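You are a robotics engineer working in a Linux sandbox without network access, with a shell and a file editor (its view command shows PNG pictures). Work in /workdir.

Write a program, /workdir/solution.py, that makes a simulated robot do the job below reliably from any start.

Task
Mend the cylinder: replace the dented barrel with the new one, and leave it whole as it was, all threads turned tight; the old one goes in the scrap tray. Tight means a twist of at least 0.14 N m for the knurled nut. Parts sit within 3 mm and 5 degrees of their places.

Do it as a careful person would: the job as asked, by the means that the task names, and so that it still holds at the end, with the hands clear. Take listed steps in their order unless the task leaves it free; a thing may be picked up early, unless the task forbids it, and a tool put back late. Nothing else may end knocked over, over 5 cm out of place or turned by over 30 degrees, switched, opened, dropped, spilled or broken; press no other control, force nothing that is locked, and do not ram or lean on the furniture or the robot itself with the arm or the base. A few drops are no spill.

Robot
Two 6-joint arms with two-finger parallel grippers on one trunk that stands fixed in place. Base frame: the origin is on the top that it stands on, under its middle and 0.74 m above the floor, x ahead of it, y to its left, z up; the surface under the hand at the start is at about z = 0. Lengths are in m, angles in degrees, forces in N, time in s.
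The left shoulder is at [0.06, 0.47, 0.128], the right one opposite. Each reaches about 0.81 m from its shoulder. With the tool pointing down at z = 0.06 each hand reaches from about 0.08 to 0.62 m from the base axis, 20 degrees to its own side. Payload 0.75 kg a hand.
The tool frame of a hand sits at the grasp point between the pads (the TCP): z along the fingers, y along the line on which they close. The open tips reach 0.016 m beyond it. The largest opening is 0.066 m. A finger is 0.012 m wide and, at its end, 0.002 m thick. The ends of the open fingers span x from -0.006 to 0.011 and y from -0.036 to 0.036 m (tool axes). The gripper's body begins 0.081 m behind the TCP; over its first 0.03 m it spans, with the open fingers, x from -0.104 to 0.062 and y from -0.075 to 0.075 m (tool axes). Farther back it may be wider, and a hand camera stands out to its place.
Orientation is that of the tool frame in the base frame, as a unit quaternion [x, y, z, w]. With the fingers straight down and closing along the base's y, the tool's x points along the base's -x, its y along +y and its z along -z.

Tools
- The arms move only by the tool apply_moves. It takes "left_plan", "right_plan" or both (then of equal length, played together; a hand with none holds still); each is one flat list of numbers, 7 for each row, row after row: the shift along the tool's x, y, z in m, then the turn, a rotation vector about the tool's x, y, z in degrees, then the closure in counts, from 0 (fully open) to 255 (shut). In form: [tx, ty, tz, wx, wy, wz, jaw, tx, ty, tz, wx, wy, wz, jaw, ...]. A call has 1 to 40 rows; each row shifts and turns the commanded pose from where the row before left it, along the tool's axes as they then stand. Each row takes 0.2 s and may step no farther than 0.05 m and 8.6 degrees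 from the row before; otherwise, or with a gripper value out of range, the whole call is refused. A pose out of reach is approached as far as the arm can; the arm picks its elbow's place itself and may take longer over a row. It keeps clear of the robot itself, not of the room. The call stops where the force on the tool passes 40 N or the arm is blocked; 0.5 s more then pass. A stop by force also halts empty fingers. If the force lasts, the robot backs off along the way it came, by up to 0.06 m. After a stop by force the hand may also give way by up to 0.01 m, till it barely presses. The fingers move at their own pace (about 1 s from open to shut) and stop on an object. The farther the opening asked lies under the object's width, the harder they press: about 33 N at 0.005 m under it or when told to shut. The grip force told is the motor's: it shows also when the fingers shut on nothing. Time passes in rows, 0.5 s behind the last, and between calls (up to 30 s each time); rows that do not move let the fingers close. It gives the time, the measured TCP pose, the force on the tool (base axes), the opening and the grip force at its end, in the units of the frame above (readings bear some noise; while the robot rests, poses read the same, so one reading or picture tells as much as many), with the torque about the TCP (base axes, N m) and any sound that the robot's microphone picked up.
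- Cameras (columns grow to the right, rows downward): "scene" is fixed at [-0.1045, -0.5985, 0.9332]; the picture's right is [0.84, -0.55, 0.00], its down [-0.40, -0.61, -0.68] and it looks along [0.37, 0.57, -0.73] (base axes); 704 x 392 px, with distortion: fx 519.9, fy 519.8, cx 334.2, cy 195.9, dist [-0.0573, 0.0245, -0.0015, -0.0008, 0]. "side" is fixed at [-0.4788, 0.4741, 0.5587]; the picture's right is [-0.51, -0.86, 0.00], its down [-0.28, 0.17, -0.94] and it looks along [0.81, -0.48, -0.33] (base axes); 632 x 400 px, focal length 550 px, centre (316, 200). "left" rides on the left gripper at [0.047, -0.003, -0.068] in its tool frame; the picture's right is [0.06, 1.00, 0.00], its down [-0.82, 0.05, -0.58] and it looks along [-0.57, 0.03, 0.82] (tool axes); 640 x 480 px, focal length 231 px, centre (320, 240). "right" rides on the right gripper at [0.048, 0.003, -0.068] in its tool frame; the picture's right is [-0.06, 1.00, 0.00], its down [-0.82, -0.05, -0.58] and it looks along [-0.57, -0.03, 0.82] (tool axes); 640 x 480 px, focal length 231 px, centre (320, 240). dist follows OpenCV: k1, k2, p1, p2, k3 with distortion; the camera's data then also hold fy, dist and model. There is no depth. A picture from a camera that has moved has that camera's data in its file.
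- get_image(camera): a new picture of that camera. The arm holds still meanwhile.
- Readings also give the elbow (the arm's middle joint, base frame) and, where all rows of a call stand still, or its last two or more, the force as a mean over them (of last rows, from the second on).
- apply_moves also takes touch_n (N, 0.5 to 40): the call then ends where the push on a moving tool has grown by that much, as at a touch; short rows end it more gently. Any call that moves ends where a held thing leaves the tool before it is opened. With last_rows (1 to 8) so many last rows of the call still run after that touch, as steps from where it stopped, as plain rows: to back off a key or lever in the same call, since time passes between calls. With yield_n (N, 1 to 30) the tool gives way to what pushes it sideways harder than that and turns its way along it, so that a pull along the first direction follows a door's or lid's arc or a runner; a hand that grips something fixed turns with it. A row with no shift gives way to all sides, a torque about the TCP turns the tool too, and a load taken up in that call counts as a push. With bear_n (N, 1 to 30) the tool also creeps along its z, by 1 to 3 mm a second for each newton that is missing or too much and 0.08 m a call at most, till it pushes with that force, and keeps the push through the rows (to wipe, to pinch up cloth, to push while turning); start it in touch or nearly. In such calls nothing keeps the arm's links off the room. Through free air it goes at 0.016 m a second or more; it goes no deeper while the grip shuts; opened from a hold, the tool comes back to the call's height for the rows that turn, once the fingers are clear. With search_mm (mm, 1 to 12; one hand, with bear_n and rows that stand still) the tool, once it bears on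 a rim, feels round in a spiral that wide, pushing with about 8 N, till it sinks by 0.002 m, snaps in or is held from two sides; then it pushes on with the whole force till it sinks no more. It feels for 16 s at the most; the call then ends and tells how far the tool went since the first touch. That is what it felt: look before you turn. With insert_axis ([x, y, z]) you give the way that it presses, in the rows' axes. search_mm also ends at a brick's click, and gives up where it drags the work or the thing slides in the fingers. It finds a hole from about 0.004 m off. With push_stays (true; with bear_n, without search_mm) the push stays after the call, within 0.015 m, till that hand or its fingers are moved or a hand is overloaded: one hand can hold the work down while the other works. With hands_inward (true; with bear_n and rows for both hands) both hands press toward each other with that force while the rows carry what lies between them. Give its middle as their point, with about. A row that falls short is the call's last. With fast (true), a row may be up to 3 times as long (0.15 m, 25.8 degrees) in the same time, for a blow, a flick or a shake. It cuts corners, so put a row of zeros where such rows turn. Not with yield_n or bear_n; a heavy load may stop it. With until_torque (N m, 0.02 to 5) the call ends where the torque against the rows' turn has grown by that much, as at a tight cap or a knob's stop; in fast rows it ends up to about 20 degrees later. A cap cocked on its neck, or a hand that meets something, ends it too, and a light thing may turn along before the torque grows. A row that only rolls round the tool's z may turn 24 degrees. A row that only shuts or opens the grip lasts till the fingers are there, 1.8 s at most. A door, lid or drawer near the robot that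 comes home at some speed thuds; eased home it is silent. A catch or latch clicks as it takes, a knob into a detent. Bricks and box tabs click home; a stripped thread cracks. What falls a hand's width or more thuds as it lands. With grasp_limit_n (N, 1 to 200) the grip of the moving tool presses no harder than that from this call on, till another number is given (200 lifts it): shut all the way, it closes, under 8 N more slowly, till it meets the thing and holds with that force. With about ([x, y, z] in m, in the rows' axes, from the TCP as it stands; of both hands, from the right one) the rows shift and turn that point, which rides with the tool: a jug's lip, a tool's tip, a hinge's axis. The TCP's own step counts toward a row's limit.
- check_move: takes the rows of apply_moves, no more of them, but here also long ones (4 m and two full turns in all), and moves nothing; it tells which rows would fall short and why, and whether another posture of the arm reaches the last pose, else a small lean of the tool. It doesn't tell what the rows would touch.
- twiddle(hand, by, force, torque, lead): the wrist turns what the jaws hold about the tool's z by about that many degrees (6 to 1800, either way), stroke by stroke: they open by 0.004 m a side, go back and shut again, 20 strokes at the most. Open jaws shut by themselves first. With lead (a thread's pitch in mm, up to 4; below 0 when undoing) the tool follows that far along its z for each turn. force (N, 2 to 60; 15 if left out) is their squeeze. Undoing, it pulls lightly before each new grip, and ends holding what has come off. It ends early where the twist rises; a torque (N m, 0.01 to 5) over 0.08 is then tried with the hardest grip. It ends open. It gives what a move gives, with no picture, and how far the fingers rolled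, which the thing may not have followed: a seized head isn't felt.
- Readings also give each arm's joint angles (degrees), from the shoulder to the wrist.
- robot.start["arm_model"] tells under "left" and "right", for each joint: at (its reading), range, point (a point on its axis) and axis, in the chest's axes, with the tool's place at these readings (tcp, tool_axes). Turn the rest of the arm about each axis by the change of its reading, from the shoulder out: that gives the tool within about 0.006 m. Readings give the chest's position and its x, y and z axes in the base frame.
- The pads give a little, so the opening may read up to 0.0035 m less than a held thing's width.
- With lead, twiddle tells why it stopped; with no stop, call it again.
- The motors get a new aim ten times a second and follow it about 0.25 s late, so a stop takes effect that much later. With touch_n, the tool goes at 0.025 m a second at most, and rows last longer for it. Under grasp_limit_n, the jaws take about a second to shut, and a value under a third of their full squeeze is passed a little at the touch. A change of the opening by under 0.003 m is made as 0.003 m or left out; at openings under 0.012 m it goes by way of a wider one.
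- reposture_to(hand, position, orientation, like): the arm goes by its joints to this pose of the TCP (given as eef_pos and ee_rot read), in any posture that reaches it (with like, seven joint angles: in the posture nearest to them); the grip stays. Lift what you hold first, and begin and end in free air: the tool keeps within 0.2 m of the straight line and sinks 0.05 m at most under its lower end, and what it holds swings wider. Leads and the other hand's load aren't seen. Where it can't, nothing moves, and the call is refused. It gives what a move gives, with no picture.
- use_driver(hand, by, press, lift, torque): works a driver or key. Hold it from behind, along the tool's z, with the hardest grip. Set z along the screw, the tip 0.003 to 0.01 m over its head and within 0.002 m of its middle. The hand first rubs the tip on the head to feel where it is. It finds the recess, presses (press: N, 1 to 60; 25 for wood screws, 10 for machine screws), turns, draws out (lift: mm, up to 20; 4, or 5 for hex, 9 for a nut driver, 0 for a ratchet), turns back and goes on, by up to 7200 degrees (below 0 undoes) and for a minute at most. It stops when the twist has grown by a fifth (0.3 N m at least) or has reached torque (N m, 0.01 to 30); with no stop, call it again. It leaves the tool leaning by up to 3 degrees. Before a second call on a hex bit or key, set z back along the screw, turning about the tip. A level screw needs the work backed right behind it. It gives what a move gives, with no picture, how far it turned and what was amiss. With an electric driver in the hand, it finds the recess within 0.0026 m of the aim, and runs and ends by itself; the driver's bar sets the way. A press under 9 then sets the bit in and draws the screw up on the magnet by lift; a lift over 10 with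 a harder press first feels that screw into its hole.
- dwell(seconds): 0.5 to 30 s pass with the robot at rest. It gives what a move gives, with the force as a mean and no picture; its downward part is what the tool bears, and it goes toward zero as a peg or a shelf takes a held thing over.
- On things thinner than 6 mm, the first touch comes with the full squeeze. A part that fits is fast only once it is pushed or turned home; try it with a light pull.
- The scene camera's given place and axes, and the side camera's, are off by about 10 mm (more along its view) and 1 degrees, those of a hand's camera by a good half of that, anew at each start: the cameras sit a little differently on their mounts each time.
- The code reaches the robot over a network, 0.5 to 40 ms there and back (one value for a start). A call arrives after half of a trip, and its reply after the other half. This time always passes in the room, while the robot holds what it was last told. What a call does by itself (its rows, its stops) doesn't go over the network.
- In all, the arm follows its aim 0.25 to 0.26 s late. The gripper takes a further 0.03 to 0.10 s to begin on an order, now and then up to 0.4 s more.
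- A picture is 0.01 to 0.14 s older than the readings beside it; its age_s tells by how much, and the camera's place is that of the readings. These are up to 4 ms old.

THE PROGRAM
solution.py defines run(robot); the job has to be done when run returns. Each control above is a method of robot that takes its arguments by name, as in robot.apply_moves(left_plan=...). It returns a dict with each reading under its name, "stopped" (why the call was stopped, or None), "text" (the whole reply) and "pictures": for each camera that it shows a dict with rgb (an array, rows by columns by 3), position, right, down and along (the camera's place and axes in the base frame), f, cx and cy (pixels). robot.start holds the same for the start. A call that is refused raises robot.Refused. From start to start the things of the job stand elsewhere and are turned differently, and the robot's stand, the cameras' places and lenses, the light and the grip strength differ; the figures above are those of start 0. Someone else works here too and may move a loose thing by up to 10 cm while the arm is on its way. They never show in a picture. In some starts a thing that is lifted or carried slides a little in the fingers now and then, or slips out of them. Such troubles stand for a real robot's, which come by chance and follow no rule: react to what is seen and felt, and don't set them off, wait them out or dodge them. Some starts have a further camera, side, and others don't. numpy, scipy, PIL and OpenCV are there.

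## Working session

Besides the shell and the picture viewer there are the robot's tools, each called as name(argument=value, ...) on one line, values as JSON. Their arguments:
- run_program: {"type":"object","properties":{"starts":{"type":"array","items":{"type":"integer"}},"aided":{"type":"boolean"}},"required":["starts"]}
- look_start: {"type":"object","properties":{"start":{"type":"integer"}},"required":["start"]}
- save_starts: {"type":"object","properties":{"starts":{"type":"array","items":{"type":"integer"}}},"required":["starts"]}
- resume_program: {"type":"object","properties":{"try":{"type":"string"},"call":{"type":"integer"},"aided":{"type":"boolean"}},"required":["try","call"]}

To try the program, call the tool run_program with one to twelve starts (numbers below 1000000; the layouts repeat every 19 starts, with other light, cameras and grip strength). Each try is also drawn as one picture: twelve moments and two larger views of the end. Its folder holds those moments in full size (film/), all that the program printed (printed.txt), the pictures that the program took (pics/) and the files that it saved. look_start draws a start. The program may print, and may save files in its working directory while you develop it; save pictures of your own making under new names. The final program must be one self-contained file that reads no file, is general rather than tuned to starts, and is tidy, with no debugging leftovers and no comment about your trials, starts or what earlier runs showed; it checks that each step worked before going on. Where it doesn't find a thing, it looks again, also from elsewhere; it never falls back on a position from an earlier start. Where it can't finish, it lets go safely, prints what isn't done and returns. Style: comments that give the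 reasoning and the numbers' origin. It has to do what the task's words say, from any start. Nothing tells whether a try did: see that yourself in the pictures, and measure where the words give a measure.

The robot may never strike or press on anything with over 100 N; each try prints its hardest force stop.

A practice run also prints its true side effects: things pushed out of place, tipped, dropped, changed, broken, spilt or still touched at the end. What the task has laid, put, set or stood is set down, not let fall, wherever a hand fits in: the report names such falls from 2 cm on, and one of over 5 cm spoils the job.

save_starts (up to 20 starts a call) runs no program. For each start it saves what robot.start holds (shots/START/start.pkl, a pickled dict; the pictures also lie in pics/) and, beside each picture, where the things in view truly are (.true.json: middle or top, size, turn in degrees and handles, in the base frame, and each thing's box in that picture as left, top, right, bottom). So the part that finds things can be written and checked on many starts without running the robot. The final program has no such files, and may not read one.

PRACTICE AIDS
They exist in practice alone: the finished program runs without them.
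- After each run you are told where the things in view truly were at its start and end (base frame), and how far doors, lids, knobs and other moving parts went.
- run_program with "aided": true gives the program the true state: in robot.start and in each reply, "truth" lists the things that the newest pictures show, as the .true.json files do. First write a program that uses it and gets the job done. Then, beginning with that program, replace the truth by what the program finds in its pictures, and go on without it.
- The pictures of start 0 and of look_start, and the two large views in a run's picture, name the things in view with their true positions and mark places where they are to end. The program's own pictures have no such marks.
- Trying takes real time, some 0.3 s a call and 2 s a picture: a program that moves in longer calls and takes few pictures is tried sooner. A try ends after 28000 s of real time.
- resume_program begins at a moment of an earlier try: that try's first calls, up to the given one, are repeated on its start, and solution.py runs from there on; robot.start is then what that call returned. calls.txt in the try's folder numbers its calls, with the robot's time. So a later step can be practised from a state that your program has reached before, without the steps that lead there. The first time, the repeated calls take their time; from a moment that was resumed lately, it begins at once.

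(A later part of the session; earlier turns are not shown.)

```bash
cd /workdir && ls && wc -l src/*.py && cat src/p0*.py src/p3*.py
```

```text
__pycache__
an1.py
an2.py
ba.pkl
ba.py
boot.py
build.py
cal0.py
cal1.pkl
cal1.py
cal2.pkl
cal2.py
cal3.py
cal4.py
core.py
dev.py
dev0.py
dh.py
dv.py
ex1.py
kin0.py
lay.py
m1.py
m2.py
mont.py
pics
runs
shots
solution.py
src
src_old1
start0
summ.py
t1.py
t2.py
t3.py
t4.py
t5.py
t6.py
t7.py
t8.py
t9.py
v
   73 src/p0_head.py
  265 src/p1_edges.py
   48 src/p2_shapes.py
  343 src/p3_hand.py
  129 src/p4_bench.py
  161 src/p5_things.py
  128 src/p6_plan.py
  375 src/p7_job.py
 1522 total
import math

import cv2
import numpy as np
from scipy import linalg, ndimage
from scipy.spatial.transform import Rotation

MM = 0.001
UP = np.array([0.0, 0.0, 1.0])


# ---------------------------------------------------------------- poses

def rot(vec):
    return cv2.Rodrigues(np.asarray(vec, float))[0]


def rotvec(matrix):
    return Rotation.from_matrix(matrix).as_rotvec()


def pose(position=(0, 0, 0), axes=None):
    T = np.eye(4)
    T[:3, 3] = position
    if axes is not None:
        T[:3, :3] = axes
    return T


def spin(degrees):
    return pose(axes=rot(UP * math.radians(degrees)))


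def shift(x=0.0, y=0.0, z=0.0):
    return pose((x, y, z))


def inv(T):
    return pose(-T[:3, :3].T @ T[:3, 3], T[:3, :3].T)


def move(T, points):
    return np.asarray(points, float) @ T[:3, :3].T + T[:3, 3]


def twist(d):
    """Six numbers (shift, rotation vector) as a pose."""
    return pose(d[:3], rot(d[3:]))


def untwist(T):
    return np.r_[T[:3, 3], rotvec(T[:3, :3])]


def wrap(degrees, period=360.0):
    return (degrees + period / 2) % period - period / 2


def heading(T):
    return math.degrees(math.atan2(T[1, 0], T[0, 0]))


def lean(T):
    """Degrees between a pose's z axis and the vertical, either way up."""
    return math.degrees(math.acos(min(1.0, abs(T[2, 2]))))


def norm(v):
    return float(np.linalg.norm(v))


def first(pair):
    return pair[0]
# ---------------------------------------------------------------- one arm

OPEN, SHUT = 0, 255
TIP = 16 * MM                                             # the fingertips lie this far beyond the TCP
FLIP = pose(axes=np.diag([-1.0, 1.0, -1.0]))              # fingers down, camera on the robot's side
SLACK = np.radians([0.13, 1.05, 0.42, 0.1, 0.27, 0.17])  # half the dead band of each joint, from step tests
LOCAL_ERROR = spread_of(0.7, 0.15)                        # what joint offsets leave unexplained
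TOUCHED, TWISTED = "row's line", "torque grew"           # words in the reply of a call ended by touch_n, by until_torque


class Trouble(Exception):
    """A step did not work out."""


class Missing(Trouble):
    """A part does not show where it should."""

    def __init__(self, part, view):
        super().__init__(f"the {part.name} is not where it was")
        self.views = [view]


def jaw_for(gap):
    return float(np.clip((0.066 - gap) / 0.066 * 243, OPEN, SHUT))


class Hand:
    """An arm with its camera. Poses are the hand's true ones, as far as the pictures have shown them.

    The motors' readings are off by a shifted base, an offset in each joint and a small rest that changes from
    place to place; a Kalman filter learns all three from pictures of the cylinder.
    """

    def __init__(self, robot, name):
        self.robot, self.name = robot, name
        start = robot.start
        model = start["arm_model"][name]
        chest = pose(start["chest position"], np.array(start["chest axes"]).T)
        self.live = [k for k, (low, high) in enumerate(model["range"]) if high > low]
        self.limits = np.radians(np.array(model["range"])[self.live])
        self.rest = np.radians(np.array(model["at"])[self.live])
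        self.axes = np.array(model["axis"])[self.live] @ chest[:3, :3].T
        self.axes /= np.linalg.norm(self.axes, axis=1, keepdims=True)
        self.pivots = move(chest, np.array(model["point"])[self.live])
        self.rest_pose = chest @ pose(model["tcp"], Rotation.from_matrix(np.array(model["tool_axes"]).T).as_matrix())
        self.arm_length = norm(self.pivots[2] - self.pivots[1]) + norm(self.pivots[4] - self.pivots[2])
        self.hand_length = norm(self.rest_pose[:3, 3] - self.pivots[4])
        self.side = np.sign(self.pivots[1, 1])
        self.sense = np.sign(self.axes[5] @ self.rest_pose[:3, 2])
        self.given_mount = inv(self.rest_pose) @ Picture(start["pictures"][name]).given
        self.mount = self.wood = self.softness = None
        self.part, self.hold, self.ajar = None, None, OPEN   # what it holds, that part's pose in it, the jaw that frees it
        self.errors = np.zeros(18)
        self.doubt = linalg.block_diag(spread_of([25, 25, 6], [0.3, 0.3, 3]), np.eye(6) * math.radians(2.5) ** 2, LOCAL_ERROR)
        self.q, self.jaw, self.reply = self.rest.copy(), OPEN, start
        self.gap = start[name + "_finger_gap"]
        self.aim, self.middle = self.rest.copy(), np.zeros(6)

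    # -- kinematics

    def forward(self, q):
        """The pose that the motors would read, and its Jacobian."""
        T, J = np.eye(4), np.zeros((6, 6))
        for k in range(6):
            J[:3, k], J[3:, k] = move(T, self.pivots[k]), T[:3, :3] @ self.axes[k]
            R = rot(self.axes[k] * (q[k] - self.rest[k]))
            T = T @ pose(self.pivots[k] - R @ self.pivots[k], R)
        T = T @ self.rest_pose
        J[:3] = np.cross(J[3:].T, T[:3, 3] - J[:3].T).T
        return T, J

    def inverse(self, T, q):
        """Joint angles near q for a pose, and by how much they miss it (m; a degree counts as 0.5 mm)."""
        q, weight = q.copy(), np.array([1, 1, 1, 0.03, 0.03, 0.03])
        for _ in range(40):
            F, J = self.forward(q)
            miss = weight * np.r_[T[:3, 3] - F[:3, 3], rotvec(T[:3, :3] @ F[:3, :3].T)]
            J = J * weight[:, None]
            step = np.linalg.solve(J.T @ J + 1e-7 * np.eye(6), J.T @ miss)
            q = np.clip(q + step * min(1.0, 0.4 / max(abs(step).max(), 1e-9)), *self.limits.T)
            if abs(step).max() < 1e-5:
                break
        return q, norm(miss)

    def tool_at(self, q, errors):
        return twist(errors[:6]) @ self.forward(q + errors[6:12])[0] @ twist(errors[12:])

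    @property
    def tool(self):
        return self.tool_at(self.q, self.errors)

    @property
    def base(self):
        """The robot's base frame on the map."""
        return shift(*self.errors[:2]) @ spin(math.degrees(self.errors[5]))

    @property
    def shoulder(self):
        return move(self.base, self.pivots[1])

    @property
    def camera(self):
        return self.tool @ self.mount

    def joints_for(self, T, near):
        e = self.errors
        q, miss = self.inverse(inv(twist(e[:6])) @ T @ inv(twist(e[12:])), near + e[6:12])
        return q - e[6:12], miss

    def slope(self):
        """How the tool's pose, in its own axes, changes with each of the 18 errors."""
        back = inv(self.tool)
        return np.array([untwist(back @ self.tool_at(self.q, self.errors + d)) for d in 1e-5 * np.eye(18)]).T / 1e-5

    # -- readings

    def read(self, reply):
        """Take the joint angles from a reply, refined by its TCP position, which has more digits."""
        self.reply, self.gap = reply, reply[self.name + "_finger_gap"]
        q = np.radians(np.array(reply[self.name + "_joint angles"])[self.live])
        F, J = self.forward(q)
        turn = Rotation.from_quat(reply[self.name + "_ee_rot"]).as_matrix()
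        weight = 1 / np.array([0.12 * MM] * 3 + [0.0008] * 3)
        miss = np.r_[reply[self.name + "_eef_pos"] - F[:3, 3], rotvec(turn @ F[:3, :3].T)]
        q = q + np.linalg.lstsq(np.r_[J * weight[:, None], np.eye(6) / 0.0007], np.r_[miss * weight, np.zeros(6)], rcond=None)[0]
        # The local error fades with the way travelled (over about 0.1 m), and a little with every move.
        keep = 0.93 * math.exp(-norm((q - self.q) * [4, 4, 4, 2, 2, 0.7]))
        fade = np.r_[np.ones(12), np.full(6, keep)]
        self.errors, self.doubt = self.errors * fade, self.doubt * np.outer(fade, fade)
        self.doubt[12:, 12:] += (1 - keep ** 2) * LOCAL_ERROR
        self.q = q

    def picture(self):
        """A new picture, in which the fingers are marked as hiding what lies behind them."""
        pic = Picture(self.robot.get_image(camera=self.name)["pictures"][self.name])
        self.q = self.inverse(pic.given @ inv(self.given_mount), self.q)[0]
        if self.mount is None:
            self.mount, self.wood = self.find_mount(pic), wood_tint(pic)
            self.softness = self.find_softness(pic)
        pic.sharpen(self.softness)
        mask = np.zeros(pic.free.shape, np.uint8)
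        for side in (-1, 1):
            outline = (FINGER_OUTLINE + [0, self.gap / 2, 0]) * [1, side, 1]
            cv2.fillPoly(mask, [np.rint(pic.project(move(inv(self.mount), outline))).astype(np.int32)], 1)
        pic.free = cv2.dilate(mask, np.ones((7, 7), np.uint8)) == 0
        return pic

    def find_mount(self, pic):
        """Where the camera truly sits on the hand, from the dark outline of the open fingers."""
        fingers, back = finger_shape(self.gap), inv(self.given_mount)
        points, ways = fingers.points[::2], fingers.ways[::2]
        flesh = np.outer(np.sign(points[:, 1]), [0, self.gap / 2 + 8 * MM, 0]) + [4 * MM, 0, -5 * MM]
        pixels, inward = in_picture(pic, self.given_mount, points, ways)
        inward *= np.sign((inward * (pic.project(move(back, flesh)) - pixels)).sum(1, keepdims=True))
        grey = cv2.GaussianBlur(np.log(pic.image.mean(2) + 20), (0, 0), 1.5)
        best = np.zeros(3)
        for span, step in ((18, 2), (2.8, 0.7)):
            axis = np.arange(-span, span + 1e-9, step) * MM
            grid = best + np.stack(np.meshgrid(axis, axis, axis), -1).reshape(-1, 3)
            pixels = pic.project(move(back, points - grid[:, None]))
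            dark, light = [ndimage.map_coordinates(grey, np.moveaxis(pixels + d * inward, -1, 0)[::-1], order=0, mode="nearest")
                           for d in (2.5 * step, -2.5 * step)]
            best = grid[np.clip(light - dark, -0.5, 0.5).sum(1).argmax()]
        camera = pose(best) @ self.given_mount
        M, _ = fit_pose(lambda M: (move(M, fingers.points), fingers.ways @ M[:3, :3].T), pic, camera, camera,
                        spread_of(4, 1), [4, 3, 3, 2, 2, 1.5, 1, 1, 0.8, 0.8])
        if support(pic, camera, [(fingers, M)])[0] < 0.6:
            raise Trouble(f"the {self.name} camera does not show the fingers clearly")
        return inv(M) @ camera

    def find_softness(self, pic):
        """How much sharpening brings this camera's edges to the contrast of a crisp one's, which are 0.7 pixels wide."""
        fingers = finger_shape(self.gap)
        slopes = pic.contrast(*in_picture(pic, self.mount, fingers.points, fingers.ways), 5)[1]
        width = np.median(0.5 * slopes.sum(1) / slopes.max(1)) / math.sqrt(2 * math.pi)
        return float(np.clip(3 * (width - 0.7), 0, 2))

    def locate(self, pic, things, hiding=()):
        """Correct the hand's pose from a picture of things that stand fixed. Returns whether they were recognised."""
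        tool, camera, slope = self.tool, self.camera, self.slope()
        dice, best = np.random.default_rng(0), (0.0, None)
        for attempt in range(6):
            wide = slope @ self.doubt @ slope.T + (spread_of(1.5, 0.4) if attempt else spread_of(0.2, 0.05))
            guess = tool @ twist(dice.multivariate_normal(np.zeros(6), wide) * (attempt > 1)) @ inv(tool)
            points, ways = visible_edges(pic, camera, moved(guess, things), hiding)
            if len(points) < 80:
                continue
            # Three standard deviations of the picture's shift, for things 0.15 m away.
            reach = 3 * pic.f * math.sqrt(np.trace(wide[3:, 3:]) / 3 + np.trace(wide[:3, :3]) / 3 / 0.15 ** 2)
            if reach > 5:
                guess = best_shift(pic, camera, points, ways, min(round(reach), 40)) @ guess
            M, _ = fit_pose(lambda M: visible_edges(pic, camera, moved(M @ guess, things), hiding), pic, camera, tool,
                            4 * wide, [3, 3, 2, 2, 1.5, 1.5, 1, 1] if reach > 5 else [2, 1.5, 1.5, 1, 1])
            best = max(best, (support(pic, camera, moved(M @ guess, things), hiding)[0], M @ guess), key=first)
            if best[0] > 0.75:
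                break
        self.score = best[0]
        if best[0] > 0.66:
            self.correct(pic, things, hiding, best[1])
        return best[0] > 0.66

    def correct(self, pic, things, hiding, motion):
        """The filter's update, for things that appear moved by about `motion` from their true places."""
        tool, camera, slope, before = self.tool, self.camera, self.slope(), self.errors
        M, noise = fit_pose(lambda M: visible_edges(pic, camera, moved(M @ motion, things), hiding), pic, camera, tool,
                            spread_of(10, 3), [1, 0.8, 0.8])
        seen = inv(M @ motion) @ tool
        gain = self.doubt @ slope.T @ np.linalg.inv(slope @ self.doubt @ slope.T + noise + spread_of(0.05, 0.02))
        # Large corrections are not linear, so the update is repeated about its own result.
        for _ in range(3):
            self.errors = before + gain @ (untwist(inv(self.tool) @ seen) + slope @ (self.errors - before))
        self.doubt = self.doubt - gain @ slope @ self.doubt
        self.doubt = (self.doubt + self.doubt.T) / 2

    # -- moving

    def call(self, rows, **options):
        """Play rows. Returns why they were stopped, if they were."""
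        try:
            reply = self.robot.apply_moves(**{self.name + "_plan": [float(x) for row in rows for x in row]}, **options)
        except self.robot.Refused as refusal:
            raise Trouble(f"a move was refused: {refusal}") from refusal
        self.read(reply)
        return reply["stopped"]

    def follow(self, path, **options):
        """Go through these joint angles, one row each, leading every joint by its dead band. Returns whether it touched."""
        aims, q, travel = [self.aim], self.q, np.zeros(6)
        lead = np.clip(self.aim - q - self.middle, -SLACK, SLACK)
        for goal in path:
            step = goal - q
            lead = np.where(abs(step) > 3e-4, np.sign(step) * SLACK, lead)
            travel = np.where(step * travel >= 0, travel + step, step)
            q, aim = goal, goal + self.middle + lead
            d = untwist(inv(self.forward(aims[-1])[0]) @ self.forward(aim)[0])
            count = math.ceil(max(norm(d[:3]) / 0.045, norm(d[3:]) / math.radians(8), 1e-6))
            aims += list(np.linspace(aims[-1], aim, count + 1)[1:])
        for begin in range(0, len(aims) - 1, 39):
            part = aims[begin:begin + 40]
            poses = [self.forward(aim)[0] for aim in part]
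            steps = [untwist(inv(a) @ b) for a, b in zip(poses, poses[1:])] + [np.zeros(6)]
            stopped = self.call([[*d[:3], *np.degrees(d[3:]), self.jaw] for d in steps], **options)
            if stopped and TOUCHED in stopped:
                self.aim = self.aim_after_touch(part)
                return True
            self.aim = self.q.copy() if stopped else part[-1]
            if stopped:
                raise Trouble(stopped)
        # What a driven joint falls short by is partly chance and partly the band's middle, which moves with gravity.
        self.middle = self.middle + np.select([abs(travel) > 0.03, abs(travel) > 3e-4], [0.7, 0.35]) * (q - self.q)
        lag = self.aim - self.q
        self.middle = np.clip(self.middle, lag - 1.1 * SLACK - 0.002, lag + 1.1 * SLACK + 0.002)
        return False

    def aim_after_touch(self, aims):
        """A touch leaves the motors' aim on the commanded line, level with the hand."""
        line = np.concatenate([np.linspace(a, b, 8) for a, b in zip(aims, aims[1:])])
        here = self.forward(self.q)[0][:3, 3]
        return min(line, key=lambda aim: norm(self.forward(aim)[0][:3, 3] - here))

    def line_to(self, T, step):
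        """Poses along the straight line from here to T, where a turn about the fingers goes the way the wrist allows."""
        last, miss = self.joints_for(T, self.guess_joints(T))
        if miss > 3 * MM:
            raise Trouble(f"the {self.name} hand cannot reach {np.round(T[:3, 3], 3)}")
        here, turn = self.tool[:3, 3], abs(last - self.q)
        count = 1 + math.ceil(max(norm(T[:3, 3] - here) / step, (turn[0] + turn[5]) / math.radians(7), turn[3:5].sum() / math.radians(5), 1e-6))
        tools = np.array([self.tool_at(q, self.errors) for q in np.linspace(self.q, last, count)])
        tools[:, :3, 3] = np.linspace(here, T[:3, 3], count)
        return tools

    def guess_joints(self, T):
        """A first guess for the inverse kinematics: elbow up, waist towards T, wrist roll within its range."""
        q = np.radians([0, 5, 85, 0, 90, 0])
        for joint in (0, 5):
            F, J = self.forward(q)
            have, want = (F[:2, 3] - self.pivots[1, :2], T[:2, 3] - self.shoulder[:2]) if joint == 0 else (F[:2, 1], T[:2, 1])
            q[joint] = math.atan2(have[0] * want[1] - have[1] * want[0], have @ want) * np.sign(J[5, joint])
        return q

    def go_through(self, tools, **options):
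        path = [self.q]
        for T in tools:
            path.append(self.joints_for(T, path[-1])[0])
        return self.follow(path[1:], **options)

    def go(self, T, step=0.025, **options):
        return self.go_through(self.line_to(T, step)[1:], **options)

    def settle(self, T, within=0.5 * MM, along=1.5 * MM, degrees=0.8, point=np.eye(4), tries=12):
        """Trim the pose till `point` (a pose in the hand) is where T would bring it. Returns whether it got there.

        Each move ends some tenths of a millimetre off by chance, and the more so the more the big joints take part.
        """
        allowed = np.r_[within, within, along, np.radians([degrees, degrees, degrees])]
        for attempt in range(tries + 1):
            def miss(q):
                return untwist(inv(T @ point) @ self.tool_at(q, self.errors) @ point) / allowed

            now = miss(self.q)
            if max(norm(now[:2]), abs(now[2]), norm(now[3:5]), abs(now[5])) < 1:
                return True
            slope = np.array([miss(self.q + d) - now for d in 1e-5 * np.eye(6)]).T / 1e-5
            for joints in ([0, 4], [0, 3, 4, 5], [0, 2, 3, 4, 5], [0, 1, 2, 3, 4, 5]):
                step = np.zeros(6)
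                step[joints] = -np.linalg.lstsq(slope[:, joints], now, rcond=None)[0]
                if abs(now + slope @ step).max() < 0.6:
                    break
            if attempt < tries and abs(step).max() > 0.03:
                self.go(T)
            elif attempt < tries:
                self.follow([self.q + step])
        return False

    def grips(self, part):
        """The pads give, so the opening reads up to 3.5 mm short."""
        return self.jaw == SHUT and -4 * MM < self.gap - part.width < 2.5 * MM

    def set_jaw(self, jaw):
        self.jaw = jaw
        self.call([[0] * 6 + [jaw]] * 2)

    @property
    def roll(self):
        """The last joint's aim in degrees; it grows clockwise as seen from behind the hand, as when doing up a nut."""
        return self.sense * math.degrees(self.aim[5])

    def roll_to(self, roll, jaw, step=23.9, **options):
        """Set the fingers, then turn the last joint alone. Returns whether a rise in torque ended that."""
        turn = roll - self.roll
        count = max(1, min(37, math.ceil(abs(turn) / step)))
        rows = [[0] * 6 + [jaw]] * (jaw != self.jaw) + [[0] * 5 + [turn / count, jaw]] * count + [[0] * 6 + [jaw]] * 2
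        self.jaw = jaw
        stopped = self.call(rows, **options)
        self.aim = self.q.copy() if stopped else np.r_[self.aim[:5], self.sense * math.radians(roll)]
        if stopped and TWISTED not in stopped:
            raise Trouble(stopped)
        return bool(stopped)

    @property
    def torque(self):
        """The torque that the upright hand puts on what it holds, positive when doing up."""
        return self.reply[self.name + "_moment"][2]
```

```bash
cd /workdir && cat src/p7*.py
```

```text
# ---------------------------------------------------------------- the job

ASIDE, SCRAP, SEAT = "to one side", "into the scrap tray", "onto the cylinder"
# Where each hand looks over its half of the bench from: x, y to its own side, and its turn. HIGH clears the leaflet.
LOOKOUTS, PARKING, HIGH = [(0.21, 0.07, 0), (0.19, 0.15, 150), (0.11, 0.24, -20), (0.28, 0.3, -45), (0.3, 0.14, 0)], (0.3, 0.47, 0), 0.32
SWING = 168                           # a stroke goes this far either way, of the wrist's 175 degrees
STROKE = 2 * SWING / 360 * MM         # how far one stroke moves a nut
TIGHT = 0.20                          # N m: the 0.14 asked for, plus twice the noise of the torque reading


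def upright(x, y, z, yaw):
    return shift(x, y, z) @ spin(yaw) @ FLIP


class Job:
    def __init__(self, robot):
        self.hands = [Hand(robot, name) for name in ("right", "left")]   # the hand last used comes first
        self.bench, self.placed, self.parked = None, set(), set()
        self.steps = []

    # -- getting about

    def travel(self, hand, T):
        """Up, across and down, each as a move of its own, so that the trailing arm cuts no corner."""
        tools = Planner(self.bench).route(hand, T)
        if tools[0][2, 3] > hand.tool[2, 3] + 4 * MM:
            hand.go(tools[0])
        hand.go_through(tools[1:])
        if abs(tools[-1][2, 3] - T[2, 3]) > 4 * MM:
            hand.go(T)

    def go_high(self, hand, x, y, yaw):
        T = hand.base @ upright(x, y * hand.side, HIGH, yaw * hand.side)
        if hand.tool[2, 3] > HIGH - 0.025 or self.bench is None:
            hand.go(T, 0.035)
        else:
            self.travel(hand, T)

    def park(self, hand):
        if hand not in self.parked:
            self.go_high(hand, *PARKING)
            self.parked.add(hand)

    def use(self, hand):
        """Only one hand is over the work at a time."""
        self.hands.sort(key=lambda other: other is not hand)
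        self.park(self.hands[1])
        self.parked.discard(hand)

    # -- looking

    def look(self, hand):
        """A new view. It also brings up to date where the hand is, and how a held part sits in the fingers."""
        pic = hand.picture()
        if hand.part:
            self.check_hold(hand, pic)
        if hand in self.placed:
            hand.locate(pic, self.bench.landmarks(), View(hand, pic).hiding)
        else:
            self.place_hand(hand, pic)
        return View(hand, pic)

    def place_hand(self, hand, pic):
        """Tie a hand to the cylinder for the first time. The first hand to see it fixes where it stands on the map."""
        score, seen = recognise(View(hand, pic))
        if score < 0.68:
            return
        if self.bench is None:
            self.bench = Bench(shift(*move(seen, [0, 0, NUT_SEAT * MM])[:2]) @ spin(heading(seen)))
        if abs(wrap(heading(seen) - heading(self.bench.stand))) > 90:
            seen = seen @ spin(180)
        hand.correct(pic, self.bench.landmarks(), [], seen @ inv(self.bench.stand))
        self.placed.add(hand)

    def check_hold(self, hand, pic):
        """A held part can slide along the pads and pitch between them, but hardly move in any other way."""
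        part = hand.part
        if not hand.grips(part):
            raise Trouble(f"the {part.name} has slipped out of the fingers")
        spread = spread_of([2, 0.5, 2], [0.5, 2, 0.5])
        best = fit_thing(pic, hand.mount, part.shape, hand.hold, spread, pivot=np.eye(4))
        if best[0] < 0.85:
            slides = np.arange(-12, 12.1, 1.2) * MM
            holds = grid_of(slides, [0], slides, [0], np.arange(-20, 21, 2), [0]) @ hand.hold
            points, ways = visible_edges(pic, inv(hand.hold) @ hand.mount, [(part.shape, np.eye(4))])
            for hold in holds[np.argsort(-scan(pic, hand.mount, points[::2], ways[::2], holds, 2))[:3]]:
                score, hold = fit_thing(pic, hand.mount, part.shape, hold, spread, pivot=np.eye(4))
                best = max(best, (score - 0.03, hold), key=first)
        hand.hold_score = best[0]
        if best[0] > 0.55:
            hand.hold = best[1]

    def survey(self, hands):
        """Views from all lookouts of these hands; the trays and the map are brought up to date."""
        views = []
        for hand in list(hands):
            self.use(hand)
            own = []
            for lookout in 2 * LOOKOUTS:
                if len(own) < len(LOOKOUTS):
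                    self.go_high(hand, *lookout)
                    view = self.look(hand)
                    own += [view] * (hand in self.placed)
            if not own:
                raise Trouble(f"the {hand.name} camera does not find the cylinder")
            views += own
        self.bench.origin = twist(np.mean([untwist(hand.base) for hand in self.placed], axis=0))
        self.bench.scrap_tray.find(views)
        self.bench.parts_tray.find(views)
        self.bench.note(views)
        return views

    def confirm(self, part, views):
        """Whether a part shows where it was last seen, or on its seat."""
        guesses = [] if part.pose is None else [part.pose]
        if self.bench.can_take(part):
            guesses += [part.seat @ shift(z=rise) for rise in np.arange(0, part.play + 1e-6, 3 * MM)]
        score, T = max([(0.0, None)] + [self.bench.sight(view, part, guess) for guess in guesses for view in views], key=first)
        part.score = score
        if score > 0.6:
            part.seen_at(T)
        return score > 0.6

    def hunt(self, part, views=()):
        """Find a part that is not where it was: with the hand at work, then also with the other."""
        views = list(views)
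        for hand in list(self.hands):
            views += self.survey([hand])
            if self.confirm(part, views):
                return
            score, T = self.bench.search(views, part)
            if score > 0.7:
                part.seen_at(T)
                return
        raise Trouble(f"the {part.name} is nowhere to be seen")

    # -- taking and putting

    def reach_for(self, hand, part, grasp):
        """Bring the open fingers round a part, looking at it on the way down."""
        self.use(hand)
        hand.ajar = jaw_for(part.opening)
        hand.set_jaw(hand.ajar)
        planned, over = part.pose, part.height - part.grip + TIP + 7 * MM
        height = max(part.way_out(part.pose, part.mounted), over)
        self.travel(hand, shift(z=height) @ planned @ grasp)
        while True:
            view = self.look(hand)
            if not self.confirm(part, [view]) or norm(part.pose[:3, 3] - planned[:3, 3]) > 15 * MM:
                raise Missing(part, view)
            if height < over + 10 * MM:
                break
            height = over
            hand.go(shift(z=height) @ part.pose @ grasp)
        hand.settle(shift(z=height) @ part.pose @ grasp, 1.2 * MM, 4 * MM, 1.5)
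        if hand.go(part.pose @ grasp, 0.005, touch_n=6) and not self.at_height(hand, part.pose @ grasp):
            raise Trouble(f"the fingers touched something on their way to the {part.name}")
        hand.settle(part.pose @ grasp, 0.7 * MM)

    @staticmethod
    def at_height(hand, T):
        return hand.tool[2, 3] < T[2, 3] + 2 * MM

    def take(self, hand, part, turn, grasp):
        self.reach_for(hand, part, spin(turn) @ grasp)
        if part.mounted and part.play:
            self.unscrew(hand, part)
        else:
            hand.set_jaw(SHUT)
        if not hand.grips(part):
            raise Trouble(f"the fingers did not close on the {part.name}")
        hand.part, hand.hold, self.bench.lifted, part.turn = part, inv(grasp), part, turn
        start = hand.tool
        goal = shift(z=part.way_out(part.pose, part.mounted)) @ start
        if not part.mounted:
            hand.go(goal, 0.012)
        elif hand.go(goal, 0.005, touch_n=12) and hand.tool[2, 3] < start[2, 3] + 4 * MM:
            hand.part = self.bench.lifted = None
            raise Trouble(f"the {part.name} does not come off")
        self.look(hand)

    def goals(self, part, where, hands):
        if where == SEAT:
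            return [part.seat]
        if where == SCRAP:
            return [self.bench.on_floor(part, self.bench.scrap_tray.pose)]
        # On the arm's own side of the cylinder, and far enough from it for the gripper's body to turn.
        towards = (hands[0].shoulder - self.bench.stand[:3, 3]) * [1, 1, 0]
        return Planner(self.bench, part).spots(hands, pose(0.17 * towards / norm(towards)) @ self.bench.stand, 30, 0.02)

    def put(self, hand, where, stop=None):
        """Carry the held part to its place (or to a stop on the way there), lower it till it touches, and let go."""
        part, bench = hand.part, self.bench
        for _ in range(3):
            goals = stop or self.goals(part, where, [hand])
            goal = Planner(bench, part).placing(hand, inv(hand.hold), part.turn, goals)[1]
            if goal is None:
                break
            mounted = goals[0] is part.seat
            self.travel(hand, shift(z=part.way_out(goal, mounted)) @ goal @ inv(hand.hold))
            view = self.look(hand)
            if not all(tray.confirm(view) for tray in bench.trays() if tray.covers(goal)):
                self.survey([hand])
            elif self.fit_on(hand, goal) if mounted else self.set_down(hand, goal):
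                return self.let_go(hand)
        raise Trouble(f"the {part.name} does not go {where}")

    def line_up(self, hand, T, within):
        """Bring the held part to T by eye."""
        hand.go(T @ inv(hand.hold), 0.01, touch_n=6)
        for _ in range(4):
            self.look(hand)
            before = hand.q
            if hand.settle(T @ inv(hand.hold), within, point=hand.hold) and norm(hand.q - before) < 0.004:
                break

    def lower(self, hand, T):
        """Lower the held part till it touches. Returns whether that was at T; the joints' friction can feign a light touch."""
        for force in (3.5, 7):
            hand.go(shift(z=-6 * MM) @ T @ inv(hand.hold), 0.004, touch_n=force)
            if self.at_height(hand, T @ inv(hand.hold)):
                return True
        return False

    def fit_on(self, hand, goal):
        """Each part is lined up just over what guides it: the rods' tips and, for a barrel, then the piston."""
        part = hand.part
        self.line_up(hand, shift(z=(ROD_TOP + 4) * MM - goal[2, 3]) @ goal, (0.35 if part.play else 0.5) * MM)
        if goal[2, 3] < PISTON_TOP * MM:
            self.line_up(hand, shift(z=(PISTON_TOP + 4) * MM - goal[2, 3]) @ goal, 0.4 * MM)
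        return self.lower(hand, shift(z=part.play) @ goal)

    def set_down(self, hand, goal):
        hand.go(shift(z=15 * MM) @ goal @ inv(hand.hold), 0.005, touch_n=6)
        self.look(hand)
        hand.settle(shift(z=15 * MM) @ goal @ inv(hand.hold), 1.5 * MM, 4 * MM, 1.0, hand.hold)
        return self.lower(hand, shift(z=1.5 * MM) @ goal)

    def let_go(self, hand):
        part = hand.part
        part.seen_at(hand.tool @ hand.hold @ spin(-part.turn))
        hand.part = self.bench.lifted = None
        self.back_off(hand, part)

    def back_off(self, hand, part):
        """Open the fingers, rise till they are over the part, and see how it stands."""
        hand.set_jaw(hand.ajar)
        hand.go(shift(z=part.height - part.grip + TIP + 10 * MM) @ hand.tool, 0.008)
        view = self.look(hand)
        if not self.confirm(part, [view]):
            raise Missing(part, view)

    def arrived(self, part, where):
        if where == SCRAP:
            return self.bench.scrap_tray.covers(part.pose, part.radius - 5 * MM)
        return part.mounted == (where == SEAT)

    def bring(self, part, where):
        """Move a part, in two legs if need be."""
        for _ in range(3):
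            if self.arrived(part, where):
                return
            goals = self.goals(part, where, self.hands[:1] if part.play else self.hands)
            hand, turn, grasp, leg = Planner(self.bench, part).transfer(self.hands, goals)
            self.take(hand, part, turn, grasp)
            self.put(hand, where, None if leg is goals else leg)
        raise Trouble(f"the {part.name} does not stay where it is put")

    # -- the nuts

    def regrip(self, hand, nut, rise, roll):
        """Swing the opened fingers back round the nut, and centre them on it again."""
        hand.roll_to(roll, hand.ajar)
        hand.settle(upright(*move(nut.seat, (rise + nut.grip) * UP), heading(hand.tool @ FLIP)), 0.9 * MM, 2 * MM, 1.0)

    def unscrew(self, hand, nut):
        """Ends holding the nut, which then rests loose on its rod."""
        for rise in np.arange(nut.rise, nut.play + 0.45 * MM, STROKE):
            self.regrip(hand, nut, min(rise + STROKE / 2, nut.play), SWING)
            hand.roll_to(-SWING, SHUT)
            nut.pose = nut.seat @ shift(z=min(rise + STROKE, nut.play))

    def screw_down(self, hand, nut):
        """Quick strokes while the nut is well off its seat, then slow ones, which a rise in torque ends in time."""
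        idle = []   # what the torque reads from the wrist's own friction
        for rise in nut.rise - STROKE * np.arange(10):
            self.regrip(hand, nut, max(rise - STROKE / 2, 0), -SWING)
            quick = rise > 1.8 * STROKE
            if not hand.roll_to(SWING, SHUT, 23.9 if quick else 9, until_torque=0.12 if quick else 0.08):
                idle.append(hand.torque)
            elif self.tighten(hand, nut, float(np.clip(np.median(idle or [0.04]), 0, 0.08))):
                return
        raise Trouble(f"{nut.name} does not come tight")

    def tighten(self, hand, nut, friction):
        """Steps of 3 degrees add about 0.04 N m each, so the thread gets little more than it needs."""
        torques = []
        while len(torques) < 12 or (len(torques) < 30 and max(torques) > 0.1):
            if hand.roll > SWING:
                self.regrip(hand, nut, 0, 0)
            hand.roll_to(hand.roll + 3, SHUT)
            torques.append(hand.torque - friction)
            # A weak grip slips short of TIGHT; four readings well over what is asked are then as sure as two over TIGHT.
            if min(([0] + torques)[-2:]) > TIGHT or sum(torque > 0.165 for torque in torques) >= 4:
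                nut.torques = torques
                return hand.grips(nut)
        return False

    def fasten(self, nut):
        self.bring(nut, SEAT)
        _, hand, turn, grasp = Planner(self.bench, nut).taking(self.hands, nut.pose, True, [])
        if hand is None:
            raise Trouble(f"no hand reaches {nut.name}")
        self.reach_for(hand, nut, spin(turn) @ grasp)
        self.screw_down(hand, nut)
        nut.pose = nut.seat
        self.back_off(hand, nut)
        if not nut.seated:
            self.bring(nut, ASIDE)
            raise Trouble(f"{nut.name} jammed before it was down")

    # -- the whole

    def recover(self):
        """Set down what the hand still holds, or else draw the fingers up out of the work."""
        hand = self.hands[0]
        if hand.part and hand.grips(hand.part):
            try:
                return self.put(hand, ASIDE)
            except Trouble:
                if hand.part and hand.grips(hand.part):
                    raise
        lost, hand.part, self.bench.lifted = hand.part, None, None
        hand.set_jaw(hand.ajar)
        hand.go(shift(z=0.02) @ hand.tool, 0.008)
        if lost:
            lost.pose, lost.mounted = self.bench.on_floor(lost, hand.tool @ hand.hold @ spin(-lost.turn)), False

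    def persist(self, part, where):
        """Try a step till it works, finding the part anew after each mishap."""
        views = None
        for _ in range(6):
            try:
                if views is not None:
                    self.recover()
                    self.hunt(part, views)
                return self.fasten(part) if part.play and where == SEAT else self.bring(part, where)
            except Trouble as trouble:
                print(f"{trouble}; looking again")
                views = getattr(trouble, "views", [])
        raise Trouble(f"gave up on the {part.name}")

    def get_bearings(self):
        for hand in self.hands:
            hand.picture()
        for _ in range(2):
            views = self.survey(self.hands)
            score, T = self.bench.search(views, self.bench.new)
            if score > 0.7 and self.bench.scrap_tray.pose is not None:
                self.bench.new.seen_at(T)
                self.hands.sort(key=lambda hand: norm(hand.shoulder - self.bench.stand[:3, 3]))
                return
        raise Trouble("the new barrel or the scrap tray is nowhere to be seen")

    def mend(self):
        if self.bench is None:
            self.get_bearings()
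            bench = self.bench
            self.steps = [(part, ASIDE) for part in bench.nuts + [bench.cover]] + [(bench.old, SCRAP)]
            self.steps += [(part, SEAT) for part in [bench.new, bench.cover] + bench.nuts]
        while self.steps:
            self.persist(*self.steps[0])
            self.steps.pop(0)
        for hand in self.hands:
            self.park(hand)
```

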